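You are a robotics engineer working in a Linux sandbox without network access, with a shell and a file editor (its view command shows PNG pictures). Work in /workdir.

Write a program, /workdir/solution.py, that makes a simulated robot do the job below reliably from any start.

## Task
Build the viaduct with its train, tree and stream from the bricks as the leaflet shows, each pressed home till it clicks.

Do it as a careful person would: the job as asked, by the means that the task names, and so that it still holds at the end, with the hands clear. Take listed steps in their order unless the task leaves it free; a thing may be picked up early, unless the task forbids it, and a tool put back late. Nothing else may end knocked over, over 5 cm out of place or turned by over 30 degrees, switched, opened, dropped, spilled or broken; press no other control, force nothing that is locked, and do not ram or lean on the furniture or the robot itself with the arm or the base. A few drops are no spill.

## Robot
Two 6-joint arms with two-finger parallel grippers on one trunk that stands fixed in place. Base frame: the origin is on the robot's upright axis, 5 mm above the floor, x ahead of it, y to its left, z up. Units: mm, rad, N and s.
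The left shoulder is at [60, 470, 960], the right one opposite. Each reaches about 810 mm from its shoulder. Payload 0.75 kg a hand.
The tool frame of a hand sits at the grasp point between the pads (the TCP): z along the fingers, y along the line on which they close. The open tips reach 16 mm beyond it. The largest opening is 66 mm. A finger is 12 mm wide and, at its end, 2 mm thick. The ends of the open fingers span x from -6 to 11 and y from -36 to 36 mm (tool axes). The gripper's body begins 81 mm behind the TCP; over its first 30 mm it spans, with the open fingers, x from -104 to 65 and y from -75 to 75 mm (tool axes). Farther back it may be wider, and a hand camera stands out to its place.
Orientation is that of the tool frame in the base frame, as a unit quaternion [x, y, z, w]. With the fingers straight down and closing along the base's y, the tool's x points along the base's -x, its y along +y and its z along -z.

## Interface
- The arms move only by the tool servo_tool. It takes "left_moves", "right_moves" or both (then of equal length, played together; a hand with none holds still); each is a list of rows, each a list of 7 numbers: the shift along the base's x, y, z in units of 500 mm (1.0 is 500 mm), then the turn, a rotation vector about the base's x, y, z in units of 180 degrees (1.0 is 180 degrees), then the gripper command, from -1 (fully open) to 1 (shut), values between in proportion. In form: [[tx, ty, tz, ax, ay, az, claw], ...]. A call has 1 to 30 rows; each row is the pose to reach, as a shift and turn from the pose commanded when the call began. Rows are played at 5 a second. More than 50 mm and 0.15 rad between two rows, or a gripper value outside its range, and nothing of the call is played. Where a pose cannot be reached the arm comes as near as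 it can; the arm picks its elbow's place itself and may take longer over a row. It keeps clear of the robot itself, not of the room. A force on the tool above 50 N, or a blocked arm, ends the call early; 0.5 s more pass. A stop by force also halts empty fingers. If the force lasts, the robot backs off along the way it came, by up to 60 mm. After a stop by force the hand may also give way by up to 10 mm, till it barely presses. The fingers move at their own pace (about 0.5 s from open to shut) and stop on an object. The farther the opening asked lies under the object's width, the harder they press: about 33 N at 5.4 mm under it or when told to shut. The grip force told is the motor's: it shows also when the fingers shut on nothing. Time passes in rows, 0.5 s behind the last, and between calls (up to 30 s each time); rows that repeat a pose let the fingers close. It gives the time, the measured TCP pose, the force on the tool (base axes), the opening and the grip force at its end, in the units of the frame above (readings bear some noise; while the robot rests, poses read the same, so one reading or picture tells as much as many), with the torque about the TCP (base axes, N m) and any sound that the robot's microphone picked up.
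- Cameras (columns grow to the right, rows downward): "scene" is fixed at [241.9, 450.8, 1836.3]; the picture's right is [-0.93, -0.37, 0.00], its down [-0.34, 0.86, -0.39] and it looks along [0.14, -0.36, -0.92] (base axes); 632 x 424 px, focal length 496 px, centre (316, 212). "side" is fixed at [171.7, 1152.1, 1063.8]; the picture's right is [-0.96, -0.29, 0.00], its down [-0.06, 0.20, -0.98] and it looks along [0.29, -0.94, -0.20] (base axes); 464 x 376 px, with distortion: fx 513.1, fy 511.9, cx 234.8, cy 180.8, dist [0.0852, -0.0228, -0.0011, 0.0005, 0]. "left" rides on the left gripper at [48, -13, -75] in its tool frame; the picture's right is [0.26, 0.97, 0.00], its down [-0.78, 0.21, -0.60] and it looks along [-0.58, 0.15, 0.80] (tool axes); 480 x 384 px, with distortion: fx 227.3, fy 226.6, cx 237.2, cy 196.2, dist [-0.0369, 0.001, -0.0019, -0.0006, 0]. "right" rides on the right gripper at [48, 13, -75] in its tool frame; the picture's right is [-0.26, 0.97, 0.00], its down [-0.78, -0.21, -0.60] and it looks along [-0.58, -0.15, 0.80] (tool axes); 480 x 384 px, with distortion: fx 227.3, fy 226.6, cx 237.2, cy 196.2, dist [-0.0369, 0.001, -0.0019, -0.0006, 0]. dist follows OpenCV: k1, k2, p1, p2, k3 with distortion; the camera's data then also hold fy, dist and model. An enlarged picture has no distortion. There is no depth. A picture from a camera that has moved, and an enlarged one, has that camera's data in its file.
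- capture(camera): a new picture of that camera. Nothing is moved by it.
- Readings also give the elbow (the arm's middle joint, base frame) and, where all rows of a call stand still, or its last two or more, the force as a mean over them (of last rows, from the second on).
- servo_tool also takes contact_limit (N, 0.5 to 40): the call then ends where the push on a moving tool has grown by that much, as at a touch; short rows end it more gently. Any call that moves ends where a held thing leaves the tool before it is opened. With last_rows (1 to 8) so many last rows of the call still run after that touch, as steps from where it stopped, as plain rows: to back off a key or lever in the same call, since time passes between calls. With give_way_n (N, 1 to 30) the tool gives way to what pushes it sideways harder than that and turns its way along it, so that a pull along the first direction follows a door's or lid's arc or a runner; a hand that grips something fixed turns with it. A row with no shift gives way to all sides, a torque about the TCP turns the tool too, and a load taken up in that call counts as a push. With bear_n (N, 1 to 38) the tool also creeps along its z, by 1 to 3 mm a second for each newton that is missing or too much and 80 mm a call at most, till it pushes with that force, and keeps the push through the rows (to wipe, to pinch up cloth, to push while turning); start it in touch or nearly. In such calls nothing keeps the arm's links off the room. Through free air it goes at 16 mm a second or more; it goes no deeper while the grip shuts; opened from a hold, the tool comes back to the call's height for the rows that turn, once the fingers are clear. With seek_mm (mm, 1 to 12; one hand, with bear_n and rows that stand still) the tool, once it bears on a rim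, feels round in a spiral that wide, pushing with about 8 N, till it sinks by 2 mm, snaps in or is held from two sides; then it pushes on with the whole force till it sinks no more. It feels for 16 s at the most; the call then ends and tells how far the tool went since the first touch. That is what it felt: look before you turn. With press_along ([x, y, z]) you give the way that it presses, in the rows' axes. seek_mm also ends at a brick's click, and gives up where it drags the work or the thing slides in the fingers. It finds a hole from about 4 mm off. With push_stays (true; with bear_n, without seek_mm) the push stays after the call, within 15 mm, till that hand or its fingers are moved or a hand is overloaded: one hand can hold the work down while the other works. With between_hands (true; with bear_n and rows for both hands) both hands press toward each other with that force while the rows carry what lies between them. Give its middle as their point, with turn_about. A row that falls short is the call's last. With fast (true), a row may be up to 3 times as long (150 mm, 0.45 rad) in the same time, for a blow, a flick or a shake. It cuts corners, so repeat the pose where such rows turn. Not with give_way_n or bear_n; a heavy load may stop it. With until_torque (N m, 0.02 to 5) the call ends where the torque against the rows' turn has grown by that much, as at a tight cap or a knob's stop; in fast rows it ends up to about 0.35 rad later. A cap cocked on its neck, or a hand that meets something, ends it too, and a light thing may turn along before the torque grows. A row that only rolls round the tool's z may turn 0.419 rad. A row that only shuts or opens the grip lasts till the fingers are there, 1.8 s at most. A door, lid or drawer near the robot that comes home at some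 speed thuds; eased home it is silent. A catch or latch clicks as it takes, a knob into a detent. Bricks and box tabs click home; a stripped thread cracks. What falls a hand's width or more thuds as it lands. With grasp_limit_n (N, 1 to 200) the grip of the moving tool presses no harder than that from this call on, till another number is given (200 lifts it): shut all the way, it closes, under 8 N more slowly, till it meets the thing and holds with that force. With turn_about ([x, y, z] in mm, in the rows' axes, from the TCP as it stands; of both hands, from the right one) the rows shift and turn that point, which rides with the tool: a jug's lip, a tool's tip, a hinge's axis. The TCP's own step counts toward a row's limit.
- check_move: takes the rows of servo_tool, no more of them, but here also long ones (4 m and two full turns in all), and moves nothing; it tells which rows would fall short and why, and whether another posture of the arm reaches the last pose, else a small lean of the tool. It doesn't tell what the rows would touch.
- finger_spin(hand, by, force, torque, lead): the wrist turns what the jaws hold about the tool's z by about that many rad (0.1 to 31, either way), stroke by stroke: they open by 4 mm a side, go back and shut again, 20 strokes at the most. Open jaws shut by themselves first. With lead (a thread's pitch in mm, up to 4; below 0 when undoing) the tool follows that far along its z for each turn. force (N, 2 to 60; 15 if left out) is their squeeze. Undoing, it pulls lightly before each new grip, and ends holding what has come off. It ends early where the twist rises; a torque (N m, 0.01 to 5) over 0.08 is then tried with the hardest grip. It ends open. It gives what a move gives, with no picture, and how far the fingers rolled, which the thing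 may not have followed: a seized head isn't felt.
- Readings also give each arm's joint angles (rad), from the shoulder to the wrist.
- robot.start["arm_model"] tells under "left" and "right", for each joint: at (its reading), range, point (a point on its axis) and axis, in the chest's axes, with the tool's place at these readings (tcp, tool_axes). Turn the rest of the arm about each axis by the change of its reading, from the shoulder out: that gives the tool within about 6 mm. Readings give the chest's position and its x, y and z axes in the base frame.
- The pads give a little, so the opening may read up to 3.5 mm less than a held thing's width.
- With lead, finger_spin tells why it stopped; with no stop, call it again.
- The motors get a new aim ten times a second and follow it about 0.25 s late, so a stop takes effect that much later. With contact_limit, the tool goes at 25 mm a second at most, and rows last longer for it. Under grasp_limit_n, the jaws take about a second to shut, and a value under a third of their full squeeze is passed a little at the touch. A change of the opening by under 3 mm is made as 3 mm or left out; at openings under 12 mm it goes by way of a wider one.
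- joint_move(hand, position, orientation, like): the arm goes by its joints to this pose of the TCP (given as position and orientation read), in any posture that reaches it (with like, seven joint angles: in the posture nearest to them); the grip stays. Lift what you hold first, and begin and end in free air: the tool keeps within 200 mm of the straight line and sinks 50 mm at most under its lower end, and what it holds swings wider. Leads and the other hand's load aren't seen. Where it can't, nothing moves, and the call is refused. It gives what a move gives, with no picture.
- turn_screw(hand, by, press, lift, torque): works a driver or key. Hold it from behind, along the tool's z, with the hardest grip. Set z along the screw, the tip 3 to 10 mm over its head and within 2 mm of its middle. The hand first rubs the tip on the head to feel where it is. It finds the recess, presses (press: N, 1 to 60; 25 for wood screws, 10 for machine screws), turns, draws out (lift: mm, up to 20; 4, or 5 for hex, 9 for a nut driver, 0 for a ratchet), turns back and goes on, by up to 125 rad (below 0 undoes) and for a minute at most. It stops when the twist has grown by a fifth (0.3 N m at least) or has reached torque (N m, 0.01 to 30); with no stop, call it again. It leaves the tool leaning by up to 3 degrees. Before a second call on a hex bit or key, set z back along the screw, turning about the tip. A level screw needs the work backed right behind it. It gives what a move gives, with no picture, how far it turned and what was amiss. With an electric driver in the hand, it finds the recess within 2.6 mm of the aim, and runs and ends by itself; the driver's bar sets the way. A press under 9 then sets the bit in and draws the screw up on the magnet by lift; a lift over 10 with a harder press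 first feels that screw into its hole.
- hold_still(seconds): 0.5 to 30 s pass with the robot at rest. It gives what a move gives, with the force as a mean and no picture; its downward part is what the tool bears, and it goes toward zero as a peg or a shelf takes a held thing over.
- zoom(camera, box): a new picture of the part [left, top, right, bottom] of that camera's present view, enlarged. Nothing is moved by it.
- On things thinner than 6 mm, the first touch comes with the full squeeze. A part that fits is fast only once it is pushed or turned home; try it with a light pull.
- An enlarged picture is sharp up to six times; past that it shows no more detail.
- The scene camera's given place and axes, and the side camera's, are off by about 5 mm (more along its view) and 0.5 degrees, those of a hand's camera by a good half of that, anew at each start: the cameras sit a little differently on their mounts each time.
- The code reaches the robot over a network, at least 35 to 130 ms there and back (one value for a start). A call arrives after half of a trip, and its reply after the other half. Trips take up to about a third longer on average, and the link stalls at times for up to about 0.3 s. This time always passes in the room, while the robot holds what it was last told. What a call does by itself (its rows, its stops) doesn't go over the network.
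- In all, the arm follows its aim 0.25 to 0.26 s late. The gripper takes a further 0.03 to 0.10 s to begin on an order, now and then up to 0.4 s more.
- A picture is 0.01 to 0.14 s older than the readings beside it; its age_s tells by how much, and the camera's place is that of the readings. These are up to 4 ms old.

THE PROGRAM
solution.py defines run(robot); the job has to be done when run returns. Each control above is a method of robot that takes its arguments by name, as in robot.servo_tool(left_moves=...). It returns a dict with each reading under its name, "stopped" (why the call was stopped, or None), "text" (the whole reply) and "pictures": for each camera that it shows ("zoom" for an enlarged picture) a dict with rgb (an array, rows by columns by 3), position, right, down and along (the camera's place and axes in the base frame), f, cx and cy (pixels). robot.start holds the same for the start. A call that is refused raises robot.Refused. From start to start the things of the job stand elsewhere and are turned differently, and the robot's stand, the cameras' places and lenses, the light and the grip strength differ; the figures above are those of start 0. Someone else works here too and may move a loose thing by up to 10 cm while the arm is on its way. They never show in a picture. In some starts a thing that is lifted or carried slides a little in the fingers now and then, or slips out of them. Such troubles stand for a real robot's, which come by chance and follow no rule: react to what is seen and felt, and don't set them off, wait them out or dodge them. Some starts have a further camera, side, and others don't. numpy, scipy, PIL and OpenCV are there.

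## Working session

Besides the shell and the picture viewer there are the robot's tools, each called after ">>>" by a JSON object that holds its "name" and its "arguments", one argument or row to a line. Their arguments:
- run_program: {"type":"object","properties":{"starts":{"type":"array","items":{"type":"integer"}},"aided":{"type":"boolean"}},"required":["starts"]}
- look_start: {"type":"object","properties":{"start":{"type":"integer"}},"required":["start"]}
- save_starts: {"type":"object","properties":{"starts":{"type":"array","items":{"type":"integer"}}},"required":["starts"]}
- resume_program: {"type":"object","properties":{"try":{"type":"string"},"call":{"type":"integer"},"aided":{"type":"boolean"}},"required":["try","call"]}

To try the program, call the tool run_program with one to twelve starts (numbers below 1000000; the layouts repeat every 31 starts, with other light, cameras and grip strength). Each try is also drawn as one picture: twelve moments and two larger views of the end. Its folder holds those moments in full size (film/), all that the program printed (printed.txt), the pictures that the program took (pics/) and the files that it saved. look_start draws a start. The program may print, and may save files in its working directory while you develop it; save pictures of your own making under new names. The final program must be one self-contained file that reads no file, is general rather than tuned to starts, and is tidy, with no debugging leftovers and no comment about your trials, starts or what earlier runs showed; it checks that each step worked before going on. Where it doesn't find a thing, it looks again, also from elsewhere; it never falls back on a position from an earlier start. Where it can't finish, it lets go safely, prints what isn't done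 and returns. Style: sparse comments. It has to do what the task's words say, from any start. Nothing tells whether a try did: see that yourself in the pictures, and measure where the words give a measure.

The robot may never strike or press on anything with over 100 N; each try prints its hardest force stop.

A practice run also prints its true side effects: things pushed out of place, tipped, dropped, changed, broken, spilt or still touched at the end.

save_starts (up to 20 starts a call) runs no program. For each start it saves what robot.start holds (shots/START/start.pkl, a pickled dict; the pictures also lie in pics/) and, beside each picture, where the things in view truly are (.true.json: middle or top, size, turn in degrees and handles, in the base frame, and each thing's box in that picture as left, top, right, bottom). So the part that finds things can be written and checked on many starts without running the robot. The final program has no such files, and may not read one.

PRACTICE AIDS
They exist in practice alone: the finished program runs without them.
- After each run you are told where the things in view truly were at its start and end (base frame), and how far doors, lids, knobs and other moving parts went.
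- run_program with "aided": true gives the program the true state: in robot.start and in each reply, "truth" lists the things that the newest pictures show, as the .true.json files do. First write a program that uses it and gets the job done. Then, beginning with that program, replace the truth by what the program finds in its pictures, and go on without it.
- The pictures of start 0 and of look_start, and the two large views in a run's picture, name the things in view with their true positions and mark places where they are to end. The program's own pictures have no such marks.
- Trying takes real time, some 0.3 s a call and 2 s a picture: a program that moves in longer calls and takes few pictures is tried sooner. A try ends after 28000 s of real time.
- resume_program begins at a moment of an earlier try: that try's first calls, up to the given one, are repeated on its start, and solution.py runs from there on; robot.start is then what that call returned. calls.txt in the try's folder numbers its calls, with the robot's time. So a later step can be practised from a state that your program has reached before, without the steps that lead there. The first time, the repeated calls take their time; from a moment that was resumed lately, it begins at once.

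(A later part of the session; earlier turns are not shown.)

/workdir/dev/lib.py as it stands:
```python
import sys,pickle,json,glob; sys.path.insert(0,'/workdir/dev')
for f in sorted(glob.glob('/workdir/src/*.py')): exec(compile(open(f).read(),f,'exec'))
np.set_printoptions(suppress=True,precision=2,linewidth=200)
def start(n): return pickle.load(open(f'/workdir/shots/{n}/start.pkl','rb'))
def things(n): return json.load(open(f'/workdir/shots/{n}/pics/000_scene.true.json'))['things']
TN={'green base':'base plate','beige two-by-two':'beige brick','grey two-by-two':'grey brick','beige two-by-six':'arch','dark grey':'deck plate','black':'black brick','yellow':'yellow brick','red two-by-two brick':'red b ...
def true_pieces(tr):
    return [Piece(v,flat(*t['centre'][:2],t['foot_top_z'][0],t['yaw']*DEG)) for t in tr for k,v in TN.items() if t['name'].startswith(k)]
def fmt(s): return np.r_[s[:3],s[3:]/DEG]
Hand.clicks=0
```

```bash
cd /workdir && cat src/a_base.py src/g_build.py
```

```text
"""Builds the brick viaduct of the leaflet with two arms, guided by the studs that the cameras see.

Lengths are in mm. A piece's frame lies at the middle of its underside, x along its length.
A hand's tip frame has the tool's axes and lies between the ends of the fingers.
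"""
from collections import Counter, namedtuple
from contextlib import suppress
from copy import copy

import cv2
import numpy as np
from numpy.linalg import inv
from scipy.optimize import linear_sum_assignment
from scipy.sparse.csgraph import connected_components
from scipy.spatial import cKDTree
from scipy.spatial.transform import Rotation

PITCH, BRICK, PLATE, STUD = 16.0, 19.2, 6.4, 4.0
STUD_RADII = (4.7, 3.1)

Kind = namedtuple("Kind", "columns rows height colour shape")
KINDS = {
    "base plate": Kind(14, 6, PLATE, (90, 160, 80), "box"),
    "beige brick": Kind(2, 2, BRICK, (235, 220, 175), "box"),
    "grey brick": Kind(2, 2, BRICK, (170, 170, 175), "box"),
    "arch": Kind(6, 2, BRICK, (235, 220, 175), "arch"),
    "deck plate": Kind(4, 2, PLATE, (90, 90, 95), "box"),
    "yellow brick": Kind(3, 2, BRICK, (240, 175, 30), "box"),
    "black brick": Kind(4, 2, BRICK, (50, 45, 45), "box"),
    "red brick": Kind(2, 2, BRICK, (215, 40, 35), "box"),
    "red slope": Kind(2, 2, BRICK, (215, 40, 35), "slope"),
    "white plate": Kind(3, 2, PLATE, (245, 250, 255), "box"),
    "blue plate": Kind(3, 2, PLATE, (70, 100, 195), "box"),
    "brown round brick": Kind(2, 2, BRICK, (115, 75, 50), "round"),
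    "lime round brick": Kind(2, 2, BRICK, (195, 225, 90), "round"),
}
GLARE = np.array([225.0, 195.0, 175.0])

# The leaflet's steps. Each piece: its middle in studs from the base plate's front left corner,
# the height of its underside above the plate, and its quarter turns.
DECK = 3 * BRICK + PLATE
LEAFLET = [
    [("beige brick", column, 4, 0, 0) for column in (1, 7, 13)],
    [("grey brick", column, 4, BRICK, 0) for column in (1, 7, 13)],
    [("arch", column, 4, 2 * BRICK, 0) for column in (4, 10)],
    [("deck plate", column, 4, 3 * BRICK, 0) for column in (3, 7, 11)],
    [("yellow brick", 3.5, 4, DECK, 0), ("black brick", 8, 4, DECK, 0)],
    [("red brick", 7, 4, DECK + BRICK, 0), ("red slope", 9, 4, DECK + BRICK, 0)],
    [("white plate", 6.5, 4, DECK + 2 * BRICK, 0)],
    [("blue plate", 4, 1.5, 0, 1), ("brown round brick", 10, 1, 0, 0)],
    [("lime round brick", 10, 1, BRICK, 0)],
]
STEPS = [entry for step in LEAFLET for entry in step]

WORKSPACE = np.array([[200.0, -560.0], [780.0, 740.0]])
TABLE_GUESS = 740.0
TRUNK_FRONT, TRUNK_TOP = 192.0, 852.0
LEAFLET_GAP, LEAFLET_SLOPE, LEAFLET_HEIGHT = 20.0, 3.0, 330.0

OPEN, PICK_OPENING, RELEASE_OPENING = 66.0, 46.0, 40.0
HOVER = 38.0
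WHOLE_VIEW, CLOSE_VIEW, FINGER_VIEW = [0, 0, 480, 384], [80, 0, 400, 256], [100, 60, 380, 284]
GOOD_FIT, FAIR_FIT, POOR_FIT = 0.75, 0.58, 0.4
RELAY_COST = 6.0
BRINK, SHARED = 7.0, 100.0
TIP_IN_TOOL = (3.0, 0.0, 16.0)
STIFFNESS = 230e3
JOINTS = [0, 1, 3, 4, 5, 6]
DEG = np.pi / 180


class Trouble(Exception):
    """A step did not work out."""


# ---------------------------------------------------------------- geometry

def rot(vector):
    return cv2.Rodrigues(np.asarray(vector, float))[0]


def rotvec(R):
    return Rotation.from_matrix(R).as_rotvec()


def pose(R, p=(0, 0, 0)):
    T = np.eye(4)
    T[:3, :3], T[:3, 3] = R, p
    return T


def shift(x=0.0, y=0.0, z=0.0):
    return pose(np.eye(3), (x, y, z))


def flat(x, y, z, yaw):
    return pose(rot((0, 0, yaw)), (x, y, z))


def twist(six):
    return pose(rot(six[3:]), six[:3])


def untwist(T):
    return np.r_[T[:3, 3], rotvec(T[:3, :3])]


def carry(T, points):
    return points @ T[:3, :3].T + T[:3, 3]


def yaw_of(T):
    return np.arctan2(T[1, 0], T[0, 0])


def norm(vectors):
    return np.linalg.norm(vectors, axis=-1)


def grid(*axes):
    return np.stack(np.meshgrid(*axes, indexing="ij"), -1).reshape(-1, len(axes)).astype(float)


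def toward(eye, points, z):
    """Where the lines of sight through the points are at height z."""
    return eye + (points - eye) * (z - eye[2]) / (points[..., 2:] - eye[2])


def along(a, b, spacing=2.0, margin=1.5):
    """Points on the segment a-b, and its direction at each."""
    a, b = np.array(a, float), np.array(b, float)
    length = norm(b - a)
    steps = np.linspace(margin, length - margin, max(2, int(length / spacing)))
    direction = np.tile((b - a) / length, (len(steps), 1))
    return a + steps[:, None] * direction, direction


class Piece:
    def __init__(self, name, T):
        self.name, self.T, self.kind, self.seat = name, T, KINDS[name], np.eye(4)
        columns, rows, self.height = self.kind[:3]
        self.lost = False
        self.half = np.array([columns, rows]) * PITCH / 2 - 0.2
        self.top, self.colour = self.height + STUD, np.log(np.array(self.kind.colour) + 15.0)
        self.studs = grid((np.arange(columns) - (columns - 1) / 2) * PITCH,
                          (np.arange(rows) - (rows - 1) / 2) * PITCH, [self.top])
        self.turns = (0, 1, 2, 3) if columns == rows else (0, 2)
        if self.kind.shape == "slope":
            self.studs, self.turns = self.studs[:2], (0,)

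    def profile(self):
        a, h = self.half[0], self.height
        front = [(a, h / 4), (0, h)] if self.kind.shape == "slope" else [(a, h)]
        return np.array([(-a, 0), (a, 0), *front, (-a, h)])

    def flat_top(self, x):
        """The spot nearest to x, between the rows of studs, where the fingertips can press."""
        return np.array([min(x, self.studs[:, 0].max() + 5), 0, self.height + 1])

    def solids(self):
        """Sets of points whose hulls make up the body and the studs."""
        (a, b), h = self.half, self.height
        circle = np.array([(np.cos(angle), np.sin(angle), z) for angle in np.arange(0, 360, 20) * DEG for z in (0, 1)])
        profiles = [self.profile()]
        if self.kind.shape == "arch":
            leg = np.array([(a, 0), (a - PITCH, 0), (a - 2 * PITCH, h), (a, h)])
            profiles = [leg, leg * (-1, 1), grid((-a, a), (0.7 * h, h))]
        body = [np.array([(x, y, z) for x, z in profile for y in (-b, b)]) for profile in profiles]
        if self.kind.shape == "round":
            body = [circle * (a, b, h)]
        return body + [stud + circle * (STUD_RADII[0], STUD_RADII[0], -STUD) for stud in self.studs]

    def edges(self, eye):
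        """Points and directions of the body's edges that face an eye (in the piece's frame)."""
        (a, b), h = self.half, self.height
        if self.kind.shape == "round":
            angle = np.arange(0, 360, 6) * DEG
            angle = angle[np.abs(np.sin(2 * angle)) < 0.7]
            out = np.c_[np.cos(angle), np.sin(angle), 0 * angle]
            ahead, facing = out[:, [1, 0, 2]] * (-1, 1, 0), out @ eye > a + 2
            near = h * (eye[2] > 0)
            return np.r_[out * a + (0, 0, near), out[facing] * a + (0, 0, h - near)], np.r_[ahead, ahead[facing]]
        corners = self.profile()
        ahead = np.roll(corners, -1, 0) - corners
        facing = ((eye[[0, 2]] - corners) * ahead[:, ::-1] * (1, -1)).sum(1) > 0
        lines = []
        for i, ((x, z), (dx, dz)) in enumerate(zip(corners, ahead)):
            if facing[i] or facing[i - 1]:
                lines.append(along((x, -b, z), (x, b, z)))
            for y in (-b, b):
                side_seen = eye[1] * np.sign(y) > b + 8 and (i or self.kind.shape != "arch")
                if facing[i] or side_seen:
                    lines.append(along((x, y, z), (x + dx, y, z + dz)))
        return tuple(np.vstack(part) for part in zip(*lines))

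    def hides(self, eye, points, margin=1.0):
        """Which of the points the piece hides from the eye."""
        to_own = inv(self.T)
        return blocked(carry(to_own, eye), carry(to_own, points),
                       np.r_[-self.half - margin, 0.5], np.r_[self.half + margin, self.height + 1])

    def distance(self, points):
        local = carry(inv(self.T), points)
        outside = np.abs(local - (0, 0, self.top / 2)) - np.r_[self.half, self.top / 2]
        return norm(np.maximum(outside, 0)) + np.minimum(outside.max(-1), 0)


class Fallen(Piece):
    """A piece that is turned over by a rotation vector, taken as the upright box that it fills."""

    def __init__(self, name, T, turn):
        super().__init__(name, T)
        self.itself, points = Piece(name, None), np.vstack(self.solids()) @ rot(turn).T
        low, size = points.min(0), np.ptp(points, axis=0)
        self.inner = pose(rot(turn), -low - size * (0.5, 0.5, 0))
        self.half, self.height, self.top = size[:2] / 2, size[2], size[2]


def blocked(eye, points, low, high):
    """Whether the lines from the eye to the points pass through a box."""
    ray = points - eye + 1e-9
    a, b = (low - eye) / ray, (high - eye) / ray
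    enter, leave = np.minimum(a, b).max(-1), np.maximum(a, b).min(-1)
    return (enter < leave) & (enter < 1) & (leave > 0)


# ---------------------------------------------------------------- building

class Builder:
    def __init__(self, robot):
        self.robot, self.site = robot, Site(TABLE_GUESS)
        self.hands = [Hand(robot, side) for side in ("left", "right")]
        self.placer, self.confirmed, self.clicks_before = None, False, 0

    def prepare(self):
        site = self.site
        for hand in self.hands:
            hand.take_command()
            hand.swing(hand.angles(hand.berth))
            hand.parked = True
        site.survey(self.robot)
        for hand in reversed(self.hands):
            self.find_bearings(hand)
        self.search()
        site.base.T = min((site.base.T @ flat(0, 0, 0, turn) for turn in (0, np.pi)), key=self.effort)

    def look_at(self, hand, spot, turn=0.0, height=170):
        self.call_up(hand)
        x, y = outward = spot - hand.arm.shoulder[:2]
        at = hand.arm.shoulder[:2] + outward * min(norm(outward) - 40, 540) / norm(outward)
        self.travel(hand, grip(np.arctan2(-y, -x) + turn, 0, (*at, self.site.table + height)), OPEN)

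    def find_bearings(self, hand):
        """Lets a hand's camera find the fingers, and its own place over the pieces."""
        places = sorted((piece.T[:2, 3] for piece in self.site.loose), key=lambda at: norm(at - hand.arm.shoulder[:2]))
        for turn, height, share in ((0, 170, 0.94), (0.7, 140, 0.94), (-0.7, 140, 0.9), (0, 110, 0.85), (0.3, 150, 0.6)):
            self.look_at(hand, np.mean(places[:4], 0), turn, height)
            views = [hand.picture(box) for box in (FINGER_VIEW, WHOLE_VIEW, CLOSE_VIEW)]
            with suppress(Trouble):
                hand.mount = locate_fingers(views[0], hand.mount, hand.opening, share)
                return sight_all(hand, views, self.site)
        raise Trouble(f"the {hand.side} camera does not find its bearings")

    def search(self):
        """Looks with the hands' cameras for the pieces whose studs the scene camera has not found."""
        site = self.site
        for piece in site.fallen():
            self.look_over(piece.T[:2, 3])
        for third in np.array_split(site.spots[site.spots[:, 1].argsort(), :2], 3):
            for part in np.array_split(third[third[:, 0].argsort()], 2):
                if site.missing():
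                    self.look_over(part.mean(0))

    def look_over(self, spot):
        hand, z = min(self.hands, key=lambda each: norm(spot - each.arm.shoulder[:2])), self.site.table + BRICK
        self.look_at(hand, spot)
        overview = hand.picture(WHOLE_VIEW)
        views = [hand.picture(box) for box in tiles(overview, z)]
        self.site.find_upright(overview, views, *gather_rings(views, z))

    def effort(self, T):
        """How hard the model is to build on the base plate taken this way round."""
        site, total = copy(self.site), 0
        site.base = Piece(site.base.name, T)
        site.model, site.loose = [site.base], []
        for entry in site.to_do:
            target = site.target(*entry)
            way = cheapest(Planner(site, self.hands, target, target).ways_to_place())
            total += way.cost ** 2 if way else 1000
            site.model.append(target)
        return total

    def build(self):
        site = self.site
        for _ in range(len(STEPS) + 12):
            name, silent = site.to_do[0][0], self.unclicked()
            self.persist(self.bring, f"setting the {name} in place")
            self.persist(self.press_home, f"pressing the {name} home")
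            if self.unclicked() > (silent if site.to_do else 0):
                self.persist(self.press_over, "pressing the model together")
            if not site.to_do:
                return
        raise Trouble("too many pieces would not go home")

    def clicks(self):
        return sum(hand.clicks for hand in self.hands)

    def clicked(self):
        return self.clicks() > self.clicks_before

    def unclicked(self):
        """How many pieces of the model have not been heard to click, or have popped up since."""
        return len(self.site.model) - 1 - self.clicks()

    def persist(self, action, what):
        troubled = False
        for _ in range(16):
            try:
                if troubled:
                    self.recover()
                if action():
                    return
                troubled = False
            except Trouble as trouble:
                print(f"While {what}: {trouble}. Looking again.")
                troubled = True
        raise Trouble(f"{what} failed")

    def bring(self):
        """Brings the next piece one move nearer to its place; tells whether it is there."""
        move = next(filter(None, next_moves(self.site, self.hands)), None)
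        if not move:
            raise Trouble("none is seen within reach")
        try:
            return self.approach(move) and self.perform(move)
        except Trouble:
            move.piece.lost = True
            self.site.setbacks.append((move.end if move.hand.held else move.piece.T) @ move.grasp)
            raise

    def perform(self, move):
        touch = move.piece.T @ move.grasp
        if move.purpose in ("drag", "shove"):
            self.drag(move)
        else:
            self.lift(move)
            if move.purpose == "place":
                self.place(move)
            else:
                self.set_down(move.hand, move.end)
        if move.piece is self.site.base or is_rough(move):
            self.site.setbacks.append(touch)
            self.recover()
        return move.purpose == "place"

    def recover(self):
        self.clear_hands()
        self.site.survey(self.robot)
        self.confirmed = True
        self.search()

    def clear_hands(self):
        for hand in self.hands:
            if not hand.parked:
                hand.slide(shift(z=HOVER) @ hand.tip())
                hand.take_command()
                if hand.held and hand.opening > 4:
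                    with suppress(Trouble):
                        self.set_down(hand, hand.refuge)
                hand.held = None
                self.park(hand)

    def park(self, hand):
        if not hand.parked:
            self.travel(hand, hand.berth, OPEN)
            hand.parked = True

    def call_up(self, hand):
        for other in self.hands:
            if other is not hand:
                self.park(other)

    def travel(self, hand, goal, opening):
        """Goes by the lowest free way to the goal, or to the lowest free place above it."""
        relief, points = self.site.relief(without=[hand.held]), hand_points(max(opening, hand.opening))
        if hand.held:
            points = np.r_[points, carry(hand.hold, piece_points(hand.held))]
        raised = np.array([shift(z=z) for z in range(0, 300, 5)]) @ goal
        start, goal = hand.tip(), raised[(relief.gap(raised, points, True) > 0).argmax()]
        for level in np.arange(min(start[2, 3], goal[2, 3]), 1100, 15):
            up, over = (shift(z=max(0, level - T[2, 3])) @ T for T in (start, goal))
            way = np.linspace(hand.angles(up), hand.angles(over), 40)
            if relief.gap(np.array([hand.tip(q) for q in way]), points, True).min() > 6:
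                break
        hand.asked = opening
        stops = hand.line(start, up) + [way[-1]] + hand.line(over, goal)
        hand.swing(*stops)

    def approach(self, move):
        """Brings the fingers just above a piece by the hand's camera; tells whether the move still suits it."""
        hand, piece = move.hand, move.piece
        self.call_up(hand)
        self.travel(hand, shift(z=HOVER) @ piece.T @ move.grasp, PICK_OPENING)
        if is_rough(move):
            return True
        last_in_view = shift(z=34 / max(-move.grasp[2, 0], 0.2)) @ piece.T @ move.grasp
        if hand.tip()[2, 3] > last_in_view[2, 3]:
            hand.slide(last_in_view)
        for least_fit in (FAIR_FIT, POOR_FIT, POOR_FIT):
            before = piece.T
            sight_piece(hand, piece, self.site, least_fit)
            above = shift(z=piece.top + 8 - move.grasp[2, 3]) @ piece.T @ move.grasp
            if norm((piece.T - before)[:3, 3]) > 6 or hand.arm.room(hand.angles(piece.T @ move.grasp)) < 0.02:
                return False
            if norm((hand.tip() - above)[:2, 3]) < 6:
                break
            hand.slide(above)
        return True

    def lift(self, move):
        hand, piece = move.hand, move.piece
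        hand.reach(piece.T @ move.grasp, 2.5 if piece.height == BRICK else 1.2)
        hand.open_to(0)
        if not (4 if isinstance(piece, Fallen) else 27) < hand.opening < 34:
            hand.open_to(PICK_OPENING)
            raise Trouble("the fingers did not get hold of it")
        x, _, z, _, lean, _ = untwist(inv(hand.tip()) @ piece.T @ move.grasp)
        hand.held, hand.hold = piece, twist((x, 0, z, 0, lean, 0)) @ inv(move.grasp)
        hand.holds, hand.refuge = [hand.hold], piece.T if move.purpose == "place" else move.end
        hand.slide(shift(z=HOVER) @ hand.tip())

    def set_down(self, hand, T):
        self.travel(hand, shift(z=10) @ T @ inv(hand.hold), 0)
        hand.slide(shift(z=-0.5) @ T @ inv(hand.hold))
        self.let_go(hand, T, PICK_OPENING)

    def cramped(self, tip):
        """Whether fingers at this pose have the base plate's studs close beside them, where they would wedge."""
        return self.site.base.distance(tip[:3, 3]) < 6 and tip[2, 3] > self.site.table + PLATE

    def let_go(self, hand, T, opening):
        hand.held.T, hand.held.lost = T, False
        hand.held, place = None, hand.tip()
        if self.cramped(place):
            hand.open_to(hand.opening + 3.2)
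            hand.slide(shift(z=9) @ place)
        hand.open_to(opening)
        hand.slide(shift(z=HOVER + min((T - place @ hand.hold)[2, 3] + STUD, 0)) @ place)

    def drag(self, move):
        hand, piece = move.hand, move.piece
        start, end, force = piece.T @ move.grasp, move.end @ move.grasp, 4 if move.purpose == "drag" else 0
        hand.open_to(0)
        hand.reach(shift(z=9) @ start, 3)
        path = [shift(z=z) @ start for z in (5, 2.5, 1, 0)] + list(np.linspace(start, end, 12))
        hand.follow(hand.q, [hand.angles(T) + min(k, force) * hand.give() for k, T in enumerate(path)])
        piece.T = hand.tip() @ inv(move.grasp)
        piece.T = flat(*piece.T[:2, 3], self.site.table, yaw_of(move.end))
        self.site.move_model(self.site.base.T)
        hand.slide(shift(z=HOVER) @ hand.tip())

    def sight_model(self, hand, view, body, others, leap=0):
        """The model's pose in the camera. Its studs all look alike, so a large shift calls for a new survey."""
        before, confirmed, self.confirmed = self.site.base.T, self.confirmed, False
        M, spot = sight(hand, view, body, others, 0 if confirmed else leap), hand.tip()[:3, 3]
        if norm(carry(self.site.base.T @ inv(before), spot) - spot) > 5.3 and not confirmed:
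            raise Trouble("the model has moved")
        return M

    def offset(self, hand, seat, leap=0):
        """The pose of the held piece relative to its place in the model, from one picture."""
        if hand.opening < 20:
            raise Trouble("it slipped out of the fingers")
        view = hand.picture(CLOSE_VIEW)
        hold, quality = measure_hold(hand, view)
        if quality < POOR_FIT:
            raise Trouble("it lies askew in the fingers")
        hand.note_hold(hold)
        hand.held.T = hand.tip() @ hold
        return inv(hand.mount @ self.sight_model(hand, view, self.site.model, self.site.loose, leap) @ seat) @ hold

    def place(self, move):
        site, hand, piece = self.site, move.hand, move.piece
        seat, target = inv(site.base.T) @ move.end, Piece(piece.name, move.end)
        aside = site.free_side(target)

        def aim(height, away):
            return site.base.T @ seat @ shift(*aside * away, height) @ inv(hand.hold)

        self.clicks_before, joints = self.clicks(), site.joints(target)
        try:
            self.lower(hand, seat, aim)
            self.peck(hand, seat, aim, joints)
        except Trouble:
            # A piece that may have sunk or slipped onto its studs is left there, or it would take the model up with it.
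            wide, _, height = misses(inv(site.base.T @ seat) @ hand.tip() @ hand.hold, joints)
            clear = height > STUD + 1 or wide > (2.5 if height > STUD - 1 else PITCH)
            if clear and hand.opening > 20 and not self.clicked():
                raise
        site.add(piece, site.base.T @ seat)
        self.placer = hand
        self.let_go(hand, piece.T, RELEASE_OPENING)

    def lower(self, hand, seat, aim):
        self.travel(hand, aim(25, 6), 0)
        height = self.offset(hand, seat, leap=1)[2, 3]
        while height > 30:
            hand.slide(aim(height - 15, 6))
            height = min(self.offset(hand, seat)[2, 3], height - 15)
        hand.slide(aim(10, 5))
        self.offset(hand, seat)

    def peck(self, hand, seat, aim, joints):
        """Dabs the held piece on its studs until it sinks onto them, and presses it down."""
        def pressed_in():
            for force in (min(12 + 1.7 * len(joints), 24), 30):
                hand.press(force)
                proud = 0 if self.clicked() else misses(self.offset(hand, seat), joints)[1]
                if not 2.4 < proud < STUD - 0.4:
                    break
            return proud < 3

        goal, unloaded, start = (7.5, 2), hand.force[2], self.site.base.T @ seat
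        for count in range(40):
            hand.dab(aim(*goal))
            load = max(hand.force[2] - unloaded - 1, 0)
            wide, highest, height = misses(self.offset(hand, seat), joints)
            if height > 15 or load > (12 if height > 8 else 25):
                raise Trouble("something is in the way")
            resting = height < STUD + 0.7 or height < STUD + 2 and load > 3
            if highest < STUD - 0.25 and wide < 2 or resting and wide < 0.45 + 0.02 * count:
                if self.cramped(aim(STUD, 0)) or pressed_in():
                    return
            elif wide > 9 or norm((self.site.base.T @ seat - start)[:3, 3]) > 20:
                break
            else:
                hand.correct(aim(goal[0] + resting * load / 2, goal[1]))
                if wide < 3 or count > 1:
                    goal = 2.1, 0.2
        raise Trouble("it does not find its studs")

    def seating(self, hand, piece):
        """The pose of the newest piece of the model relative to its place, and how well that fits the picture."""
        view, rest = hand.picture(CLOSE_VIEW), self.site.model[:-1]
        M = self.sight_model(hand, view, rest, self.site.loose + [piece]) @ piece.seat
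        piece.T = self.site.base.T @ piece.seat
        changes = [shift(*change) for change in grid((-4, 0, 4), (-4, 0, 4), [STUD])]
        found, quality = search_piece(view, M, piece, spread(0.3, 0.3, 2, 0.03, 0.03, 0.01), changes, rest)
        # Depth is hard to see, so a pose in line with the studs beneath is preferred wherever it fits at all.
        in_line, in_line_quality = fit_piece(view, M, piece, spread(0.03, 0.03, 2, 0.01, 0.01, 0.003), rest)
        return inv(M) @ (in_line if in_line_quality > 0.5 else found), quality

    def press_home(self):
        """Presses on the newest piece with the fingertips until it clicks; one that is off its studs is set anew."""
        site, hand, piece = self.site, self.placer, self.site.model[-1]
        if not hand:
            return True
        if hand.parked:
            self.call_up(hand)
            self.travel(hand, shift(z=HOVER) @ piece.T @ inv(hand.hold), RELEASE_OPENING)
        joints = site.joints(piece)
        x = joints[:, 0]
        ends = [x.mean()] * 2 if np.ptp(x) < 20 else [x.min() + 8, x.max() - 8]
        for at, force in zip([x.mean()] + ends * 3, (18, 24, 24, 30, 30, None)):
            offset, quality = self.seating(hand, piece)
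            wide, highest, _ = misses(offset, joints)
            absent = quality < FAIR_FIT or highest < -STUD
            astray = absent or wide > 2.2 and highest > 2.5
            if self.clicked() and highest < 3 or astray or not force:
                break
            spot = carry(piece.T @ offset, piece.flat_top(at))
            self.poke(hand, pose((piece.T @ inv(hand.hold))[:3, :3], spot), force)
        self.placer = None
        if not self.clicked() and (astray or highest > 2.5):
            site.take_back(flat(*(piece.T @ offset)[:2, 3], piece.T[2, 3] + STUD, yaw_of(piece.T @ offset)))
            if absent:
                raise Trouble("it is not on its studs")
        return True

    def press_over(self):
        """Presses on the free tops of the model, the newest first, until every piece has clicked."""
        site = self.site
        for piece in site.model[:0:-1]:
            move = self.unclicked() > 0 and Planner(site, self.hands, piece, piece).press()
            if move:
                self.call_up(move.hand)
                self.travel(move.hand, shift(z=24) @ piece.T @ move.grasp, RELEASE_OPENING)
                with suppress(Trouble):
                    sight(move.hand, move.hand.picture(CLOSE_VIEW), site.model, site.loose, leap=0)
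                self.poke(move.hand, piece.T @ move.grasp, 24)
        return True

    def poke(self, hand, touch, force):
        hand.asked = 0
        hand.reach(shift(z=10) @ touch, 3)
        hand.follow(hand.q, [hand.angles(shift(z=z) @ touch) for z in (5, 2, 0)])
        hand.press(force)
        hand.slide(shift(z=24) @ touch)
        hand.open_to(RELEASE_OPENING)


def is_rough(move):
    """Whether a move is made by the scene camera alone, with an outcome that has to be looked at."""
    return move.purpose == "shove" or isinstance(move.piece, Fallen)


def misses(offset, joints):
    """How far a piece with this offset from its place is beside its studs, and above them at most and on average."""
    moved = carry(offset, joints) - joints
    return norm(moved[:, :2]).max(), moved[:, 2].max(), moved[:, 2].mean()


def run(robot):
    builder = Builder(robot)
    try:
        builder.prepare()
        builder.build()
    except Trouble as trouble:
        print(f"Not finished: {trouble}. Still to add: {', '.join(entry[0] for entry in builder.site.to_do)}.")
    for _ in range(3):
        with suppress(Trouble):
            builder.clear_hands()
    if builder.unclicked() > 0:
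        print(f"{builder.unclicked()} of the pieces in the model did not click home.")
```

```bash
cd /workdir && cat dev/tr.py dev/x_slip.py dev/x_limit.py; python3 dev/tr.py 032_start111 | head -80
```

```text
# compact digest of a run's trace; uneventful moves are shown as peck counts only (-a: all)
import sys,re
ALL='-a' in sys.argv
for run in [a for a in sys.argv[1:] if a!='-a']:
    lines=['']; n=0
    def flush():
        global n
        if n: lines[-1]+=' o%d'%n; n=0
    for l in open(f'/workdir/runs/{run}/trace.txt'):
        w=l.split()
        if not l.startswith('#'):
            if w and not l.startswith(' ') and 'Error' in l: flush(); lines[-1]+=' '+l.rstrip()[:150]
            continue
        if w[1]=='off': n+=1; continue
        if w[1] in('reach','fingers','Traceback'): continue
        if w[1]=='sight':
            v=[float(a) for a in re.findall(r'-?\d+\.\d*',l)]
            if max(map(abs,v))>6: flush(); lines[-1]+=' S(%s)'%' '.join('%.0f'%a for a in v)
            continue
        flush()
        if w[1]=='==': lines.append(w[0])
        elif w[1] in('lift','drag'): lines[-1]+=' %s %s %s c%s ln%s'%('lift' if w[1]=='lift' else w[2].split(':')[1],w[2][0],' '.join(w[3:w.index('cost')]).replace(' brick',''),w[w.index('cost')+1],w[w.index('lean')+1])
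        elif w[1]=='press': lines[-1]+=' P'+w[2][:2]
        elif w[1]=='gap': lines[-1]+=' g'+w[2]
        elif w[1]=='!': lines[-1]+=' !'+' '.join(a for a in w[2:] if a!='None')[:100]
        elif w[1]=='survey': lines[-1]+=' survey %s/%s'%(w[2],w[4])
        elif w[1]=='TROUBLE': lines[-1]+=' '+w[0]+' T:'+' '.join(w[2:])[:50]
        else: lines[-1]+=' '+' '.join(w[1:])[:70]
    flush(); out='--- '+run; last=None
    for l in lines:
        m=re.fullmatch(r'#\d+ lift \w [a-z ]+ c\S+ ln\S+( o(\d+)( P\d+ o\d)?( g\S+)? !click P\d+ g\S+)?( END.*)?',l); key=re.sub(r'#\d+','',l)
        if m and not ALL and int(m[2] or 0)<20: out+=' '+(m[2] or 'R')+('p' if m[3] else '')+('f' if m[4] else '')+(m[5] or '')
        elif key==last: out+=' "'
        else: out+='\n'+l+' |'
        last=key
    print(out)
_place=Builder.place; _DROPPED=set(); _RNG=[]; _off=Builder.offset; _CNT=[0]
def _p(b,move):
    h=move.hand; n=len(b.site.model); seed=int(abs(b.robot.start['left_position'][0])*10)
    if not _RNG: _RNG.append(np.random.default_rng(seed))
    rng=_RNG[0]; _CNT[0]=0
    if n not in _DROPPED and ((n+seed)%4==0 and n>2 or n==16+seed%2):
        _DROPPED.add(n); goal=shift(z=25)@move.end@inv(h.hold); d=h.tip()[:2,3]-goal[:2,3]; goal[:2,3]+=d/norm(d)*min(norm(d),rng.uniform(10,70)); goal[2,3]=max(goal[2,3],b.site.table+45)
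        if rng.uniform()<.35: _CNT[0]=rng.integers(1,4)
        elif b.site.margin(goal[:2,3])>50 and h.arm.room(h.angles(goal))>.05:
            b.travel(h,goal,0); h.open_to(36); _say('DROP'); h.slide(shift(z=15)@h.tip()); h.open_to(0)
    _place(b,move)
def _o(b,h,*a,**k):
    _CNT[0]-=1
    if _CNT[0]==0: h.open_to(36); _say('DROP2'); h.slide(shift(z=20)@h.tip()); h.open_to(0)
    return _off(b,h,*a,**k)
Builder.place=_p; Builder.offset=_o
_nm=next_moves; _NONE=[0]
def next_moves(*a):
    yield from _nm(*a)
    _NONE[0]+=1
    if _NONE[0]>2: raise RuntimeError('stuck')
_rec=Builder.recover; NREC=[0]
def _r(b,*a):
    NREC[0]+=1
    if NREC[0]>8: raise RuntimeError('too many troubles')
    _rec(b,*a)
Builder.recover=_r
--- 032_start111
 survey 19/19 #25 T:the fingers do not stand out | 4 5 4 4pf 5
#138 lift l grey c9.4 ln35 DROP #149 T:it slipped out of the fingers g-5.1/0.2 TAKEBACK #152 T:it is not on its studs survey 14/14 | 7 4 5 4
#248 lift l deck plate c1.1 ln-0 DROP #258 T:it slipped out of the fingers g9.4/4.1 TAKEBACK |
#261 lift l deck plate c1.6 ln-0 o8 !click o1 P24 g6.2/0.2 P18 g3.8/0.1 P24 g4.8/0.2 P24 g4.0/0.1 P30 g4.7/0.2 P30 g4.3/0.2 | 4
#335 lift l yellow c0.6 ln-0 o4 !click, click o1 !pop o1 !click o1 !click, pop o1 !click, pop o1 !click o1 !pop, click o1 #362 T:it does not find its studs g6.3/0.2 !pop P18 g6.6/0.1 !click P24 g6.5/0.1 !pop P24 g6.9/0.2 !click P30 g6.6/0.1 !pop P30 g7.0/0.2 |
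#395 lift r black c3.8 ln20 o3 !pop o2 !click, pop o3 P24 o2 !pop P24 o2 P24 o2 P24 o2 P24 o1 P30 o2 P24 o1 P30 o1 g2.8/0.1 P18 g2.9/0.1 P24 g2.6/0.0 P24 g3.0/0.1 P30 g2.5/0.1 P30 g3.0/0.1 TAKEBACK !pop, click, pop P24 !click P24 |
#509 lift l black c1.6 ln-0 !pop #519 T:the base plate is not where it was survey 7/7 |
#538 lift l black c2.0 ln-0 o4 !click, pop o1 !click, pop o1 !click, pop o1 !click, pop o1 P24 o3 !pop #567 T:the base plate is not where it was survey 7/7 |
#586 lift l black c5.0 ln20 #593 T:the base plate is not where it was survey 7/7 |
#612 lift l black c5.4 ln-12 #619 T:the base plate is not where it was survey 7/7 |
#638 lift r black c6.5 ln20 !click #645 T:the base plate is not where it was -black survey 7/7 |
#664 lift r black c7.0 ln-22 #671 T:the base plate is not where it was -black survey 7/7 |
#690 lift l black c9.3 ln10 #697 T:the base plate is not where it was -black survey 7/7 |
#716 lift l black c9.6 ln-22 #723 T:the base plate is not where it was !pop -black survey 7/7 |
#742 lift r black c10.9 ln28 #749 T:the base plate is not where it was !click -black survey 7/7 |
#768 lift l black c11.4 ln28 #775 T:the base plate is not where it was -black survey 7/7 |
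#794 lift r black c11.6 ln-22 #802 T:the base plate is not where it was -black survey 7/7 |
#821 lift l black c11.3 ln-0 #828 T:the base plate is not where it was -black survey 7/7 |
#847 lift l black c13.8 ln-0 #854 T:the base plate is not where it was -black survey 7/7 |
#873 lift l black c13.7 ln-22 #880 T:the base plate is not where it was -black survey 7/7 |
#899 lift r black c14.9 ln28 #906 T:the base plate is not where it was -black survey 7/7 |
#925 lift l black c15.2 ln35 #932 T:the base plate is not where it was #932 T:setting the black brick in place failed END real=2230 |
```

```bash
cd /workdir && awk '/^#24[0-9] /,/^#36[5-9] /' runs/032_start111/trace.txt | cut -c1-170 | head -90; cat dev/trace.py | head -80
```

```text
#240   off [ 0.8   0.62  9.11 -0.09 -0.11 -0.22] hold [0.2 0.  0.6] sh 0.90 base [326.7  49.2] F 1.5
#242   off [-0.15 -0.17  7.47 -0.11  0.1  -0.07] hold [ 0.3 -0.   0.5] sh 0.81 base [326.8  49.1] F 2.0
#244   off [-0.12 -0.28  3.65 -0.49  0.11 -0.06] hold [ 0.4 -0.   0.2] sh 0.85 base [326.7  49.1] F 6.4
#245   ! click None
#245   press 24 4
#248   gap -0.1/0.1 sh 0.95
#248 == ('deck plate', 7) t=361 real=586
#250   sight deck plate [ 0.4  0.2 -0.2] hand [ 0.3 -0.4  0. ]
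#250 lift left:place deck plate cost 1.1 [382. 377.] 88 lean -0 -> [340.  51. 824.]
#251   reach [-0.6  0.5 -0.6]
#255 DROP
#258 TROUBLE it slipped out of the fingers
#261   gap 9.4/4.1 sh 0.80
#261 TAKEBACK
#261 == ('deck plate', 7) t=382 real=617
#263   sight deck plate [ 4.1  0.9 -2.8] hand [-0.  0. -0.]
#263 lift left:place deck plate cost 1.6 [341.  52.] 90 lean -0 -> [340.  51. 824.]
#264   reach [-1.5 -1.5  0.4]
#268   off [-7.26  0.44 28.71  3.3   1.82  0.82] hold [-1.   0.7 -2. ] sh 0.72 base [323.1  50.9] F -1.6
#270   off [-6.04  1.51 12.27  0.04  1.44  0.41] hold [-0.6  0.5 -2.6] sh 0.74 base [323.1  50.7] F 1.9
#272   off [-2.35  0.82  9.94 -1.49 -1.   -0.13] hold [-0.6  0.5 -2.6] sh 0.73 base [323.   50.8] F 5.8
#274   off [-0.41 -0.84  5.75 -1.73 -7.28  0.07] hold [-0.7  0.5 -2.6] sh 0.70 base [323.2  50.8] F 7.3
#276   off [ 0.64  0.03  3.56 -1.12 -7.86 -0.11] hold [-1.2  0.5 -2.8] sh 0.72 base [323.5  50. ] F 8.6
#278   off [ 2.41 -2.77  9.1  -0.92 -2.88  1.07] hold [-1.3  0.5 -2.9] sh 0.72 base [323.6  49.6] F 4.1
#280   off [ 1.5  -3.77  9.63 -1.37 -1.69  0.73] hold [-1.4  0.5 -3. ] sh 0.77 base [323.7  49.5] F 8.5
#282   off [ 0.43  0.28  7.14 -1.36  0.18 -0.17] hold [-1.6  0.5 -3.1] sh 0.77 base [324.   49.8] F 6.6
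#283   ! click None
#284   off [ 0.27  0.14  5.43 -1.15 -2.43 -0.14] hold [-1.5  0.5 -3.5] sh 0.78 base [322.8  51. ] F 8.5
#285   press 24 5
#288   gap 6.2/0.2 sh 0.80
#289   reach [ 1.  -0.3  0.8]
#291   press 18 5
#294   gap 3.8/0.1 sh 0.81
#295   reach [-0.8  0.9 -0.1]
#297   press 24 5
#300   gap 4.8/0.2 sh 0.88
#301   reach [-0.5 -1.3  0.9]
#303   press 24 5
#306   gap 4.0/0.1 sh 0.77
#307   reach [-1.1  1.3 -0.3]
#309   press 30 5
#312   gap 4.7/0.2 sh 0.84
#313   reach [ 0.2 -1.1  1. ]
#315   press 30 5
#318   gap 4.3/0.2 sh 0.81
#318 == ('deck plate', 11) t=446 real=810
#320   sight deck plate [ 0.2  0.1 -0.2] hand [-0.3  0.1  0.4]
#320 lift left:place deck plate cost 3.6 [572. 226.] -69 lean -12 -> [337. -11. 824.]
#321   reach [ 1.2  0.1 -0. ]
#325   off [ 6.38  1.67 25.06 -0.35 -0.06  0.48] hold [-0.7  0.2  1.9] sh 0.93 base [318.1  52.3] F -1.8
#327   off [ 4.51 -0.13 10.81 -0.5  -0.83  0.43] hold [-0.6  0.2  1.7] sh 0.90 base [318.   52.3] F 1.8
#329   off [ 2.02 -1.36  8.77 -0.22 -0.53 -0.15] hold [-0.6  0.2  1.7] sh 0.97 base [318.   52.1] F 1.9
#331   off [-0.15 -0.08  3.94  0.69  0.1   0.16] hold [-0.5  0.2  1.7] sh 0.95 base [319.   51.8] F 3.9
#332   ! click None
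#332   press 24 6
#335   gap 1.4/0.1 sh 0.96
#335 == ('yellow brick', 3.5) t=466 real=863
#337   sight yellow brick [ 0.   0.4 -0.1] hand [0.1 0.4 0. ]
#337 lift left:place yellow brick cost 0.6 [332. 316.] 176 lean -0 -> [332. 109. 830.]
#338   reach [-1.8  0.9 -2. ]
#342   off [ 0.46 -1.22 23.72  1.09  0.32  0.12] hold [-2.  -0.1  7. ] sh 0.86 base [316.1  52.3] F 0.3
#344   off [ 0.11 -0.08 11.62  0.32 -0.11 -0.22] hold [-2.  -0.2  6.9] sh 0.86 base [316.3  52.3] F 10.5
#346   off [-1.56  0.68  8.67  0.29  0.02 -0.14] hold [-1.9 -0.3  6.7] sh 0.87 base [316.3  53.2] F 4.2
#348   off [-1.51  0.63  8.21 -0.28  0.39 -0.06] hold [-1.9 -0.3  6.7] sh 0.85 base [317.8  53.4] F 14.6
#349   ! click, click None
#350   off [-0.29  0.56  6.27  0.35  0.45 -0.27] hold [-1.9 -0.3  6.7] sh 0.87 base [317.4  53.5] F 17.9
#351   ! pop None
#352   off [-0.25  0.59  6.21  0.2   0.9  -0.11] hold [-1.9 -0.3  6.6] sh 0.87 base [319.1  52.6] F 20.6
#353   ! click None
#354   off [-0.25  0.59  6.33 -0.15  0.36  0.14] hold [-1.9 -0.3  6.6] sh 0.87 base [322.2  51.8] F 20.7
#355   ! click, pop None
#356   off [-0.28  0.63  6.35  0.03  0.36  0.06] hold [-2.  -0.3  6.6] sh 0.88 base [325.8  51.1] F 23.7
#357   ! click, pop None
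#358   off [-0.29  0.67  6.62 -0.3   0.42  0.25] hold [-2.  -0.3  6.5] sh 0.87 base [329.3  50.2] F 22.2
#359   ! click None
#360   off [-0.28  0.65  6.5   0.24  0.7  -0.17] hold [-2.  -0.3  6.5] sh 0.86 base [332.5  48. ] F 21.5
#361   ! pop, click None
#362   off [-0.29  0.52  6.19  0.37  0.64  0.18] hold [-2.  -0.3  6.5] sh 0.89 base [336.8  46.8] F 20.8
#362 TROUBLE it does not find its studs
#365   gap 6.3/0.2 sh 0.96

# ---- dev tracing
import traceback
from copy import deepcopy
_run = run
CK, PK, B, _VIEWS = [], {}, [], {}
def fmt(s): return np.r_[s[:3], s[3:] / DEG]
def _k(): return len(SPY.log) - 1 + K0
def _say(*a): print('#%d' % _k(), *a, file=TR, flush=True)
def _wrap(cls, name, after=None, before=None):
    f = getattr(cls, name)
    def g(self, *a, **k):
        if before: before(self, *a, **k)
        r = f(self, *a, **k)
        if after: after(r, self, *a, **k)
        return r
    setattr(cls, name, g)
def _plain(o, memo):
    if id(o) in memo: return memo[id(o)]
    if isinstance(o, (Builder, Hand, Arm, Site, Piece)):
        d = memo[id(o)] = {'__c': type(o).__name__}
        d.update({k: _plain(v, memo) for k, v in o.__dict__.items() if k not in ('robot', 'kind')}); return d
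    if isinstance(o, list): return [_plain(v, memo) for v in o]
    if isinstance(o, View): return _VIEWS.setdefault(id(o), {'__c': 'View', 'K': o.K, 'clear': o.clear, 'size': o.size, 'T': o.T})
    return deepcopy(o)
def _rich(o, memo, robot):
    if id(o) in memo: return memo[id(o)]
    if isinstance(o, dict) and '__c' in o:
        c = globals()[o['__c']]; x = memo[id(o)] = c.__new__(c)
        x.__dict__.update({k: _rich(v, memo, robot) for k, v in o.items() if k != '__c'})
        if issubclass(c, Piece): x.kind = KINDS[x.name]; x.__dict__.setdefault('lost', False); x.colour = Piece(x.name, None).colour
        if c is Site: x.__dict__.setdefault('remembered', [])
        if c is Site and 'ground' in o: x.mat_colour = x.ground[0]
        if c is Site and x.spots.shape[1] == 2: x.spots = np.c_[x.spots, np.full(len(x.spots), x.table)]
        if c in (Builder, Hand): x.robot = robot
        return x
    if isinstance(o, list): return [_rich(v, memo, robot) for v in o]
    return deepcopy(o)
def _ck(b, *a):
    B[:] = [b]; CK.append((_k(), _plain(b, {}))); _say('==', b.site.to_do[0][:2], 't=%.0f real=%.0f' % (max(h.reply['time_s'] for h in b.hands), time.time() - T0))
def _mv(kind):
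    return lambda b, m, *a: m and _say(kind, m.hand.side + ':' + m.purpose, m.piece.name, 'cost %.1f' % m.cost, m.piece.T[:2, 3].round(), round(yaw_of(m.piece.T) / DEG), 'lean %.0f' % (np.arcsin(-m.grasp[2, 0]) / DEG), '->', None if m.end is None else m.end[:3, 3].round())
def _trace():
    global sight, search_piece, locate_fingers
    _wrap(Builder, 'bring', before=_ck)
    _wrap(Builder, 'lift', before=_mv('lift')); _wrap(Builder, 'drag', before=_mv('drag'))
    _wrap(Builder, 'offset', lambda r, b, h, s, **k: _say('  off', fmt(untwist(r)), 'hold', h.hold[:3, 3].round(1), 'sh %.2f' % LAST[0], 'base', b.site.base.T[:2, 3].round(1), 'F', h.force[2]))
    _wrap(Builder, 'seating', lambda r, b, h, p, **k: _say('  gap %.1f/%.1f sh %.2f' % (*misses(r[0], b.site.joints(p))[1::-1], LAST[0])))
    _wrap(Site, 'take_back', lambda *a: _say('TAKEBACK'))
    _wrap(Hand, 'picture', before=lambda h, box: B and PK.update({_k() + 1: _plain(B[0], {})}))
    _wrap(Site, 'survey', before=lambda *a: B and PK.update({_k() + 1: _plain(B[0], {})}))
    _wrap(Hand, 'press', lambda r, h, f, *a, **k: _say('  press', f, h.clicks))
    _wrap(Hand, 'reach', lambda r, h, T, *a: _say('  reach', (h.tip() - T)[:3, 3].round(1)))
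    _wrap(Hand, 'read', lambda r, h, rep: (rep.get('heard') or rep.get('stopped')) and _say('  !', rep.get('heard'), rep.get('stopped')))
    _wrap(Site, 'survey', lambda r, s, *a: _say('survey', len(s.loose), 'of', len(s.to_do), 'table %.1f' % s.table, s.base.T[:2, 3].round()))
    _wrap(Site, 'find_upright', lambda r, s, *a: s.missing() and _say('-' + ','.join(n[:5] for n in s.missing())))
    _wrap(Site, 'find_fallen', lambda r, s, *a: [_say('fallen', p.name[:5], p.T[:2, 3].round(), p.inner[2, :3].round(1) + 0) for p in s.fallen()[-1:]])
    s0, f0, l0 = sight, search_piece, locate_fingers
    def sight(hand, view, body, *a, **k):
        T, t = body[0].T, hand.tip(); r = s0(hand, view, body, *a, **k); d = fmt(untwist(inv(T) @ body[0].T)); e = (hand.tip() - t)[:3, 3]
        if len(body[0].studs) < 50 or norm(e) > 1.5: _say('  sight', body[0].name, d[[0, 1, 5]].round(1), 'hand', e.round(1))
        return r
    def search_piece(*a, **k):
        r = f0(*a, **k); LAST[0] = r[1]; return r
    def locate_fingers(*a):
        r = l0(*a); _say('fingers', r[:3, 3].round(1)); return r
    def init(s, *a): Exception.__init__(s, *a); _say('TROUBLE', *a)
    Trouble.__init__ = init
LAST = [0]
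def run(robot):
    global SPY, K0, TR, T0
    SPY = Spy(robot); TR = open('trace.txt', 'w'); T0 = time.time(); K0 = RESUME[1] if RESUME else 0; _trace()
    try:
        if RESUME:
            b = _rich([s for k, s in pickle.load(open('/workdir/runs/%s/ck.pkl' % RESUME[0], 'rb')) if k == K0][-1], {}, SPY)
            try: b.build()
            except Trouble as e: print('Not finished', e)
            b.clear_hands()
        else: _run(SPY)
    except Exception: _say(traceback.format_exc()); print('EXC', traceback.format_exc()[-200:])
```

```bash
cd /workdir && python3 dev/st.py 500 032_start111 261 263 270 276 284 288
```

```text
(no output)
```

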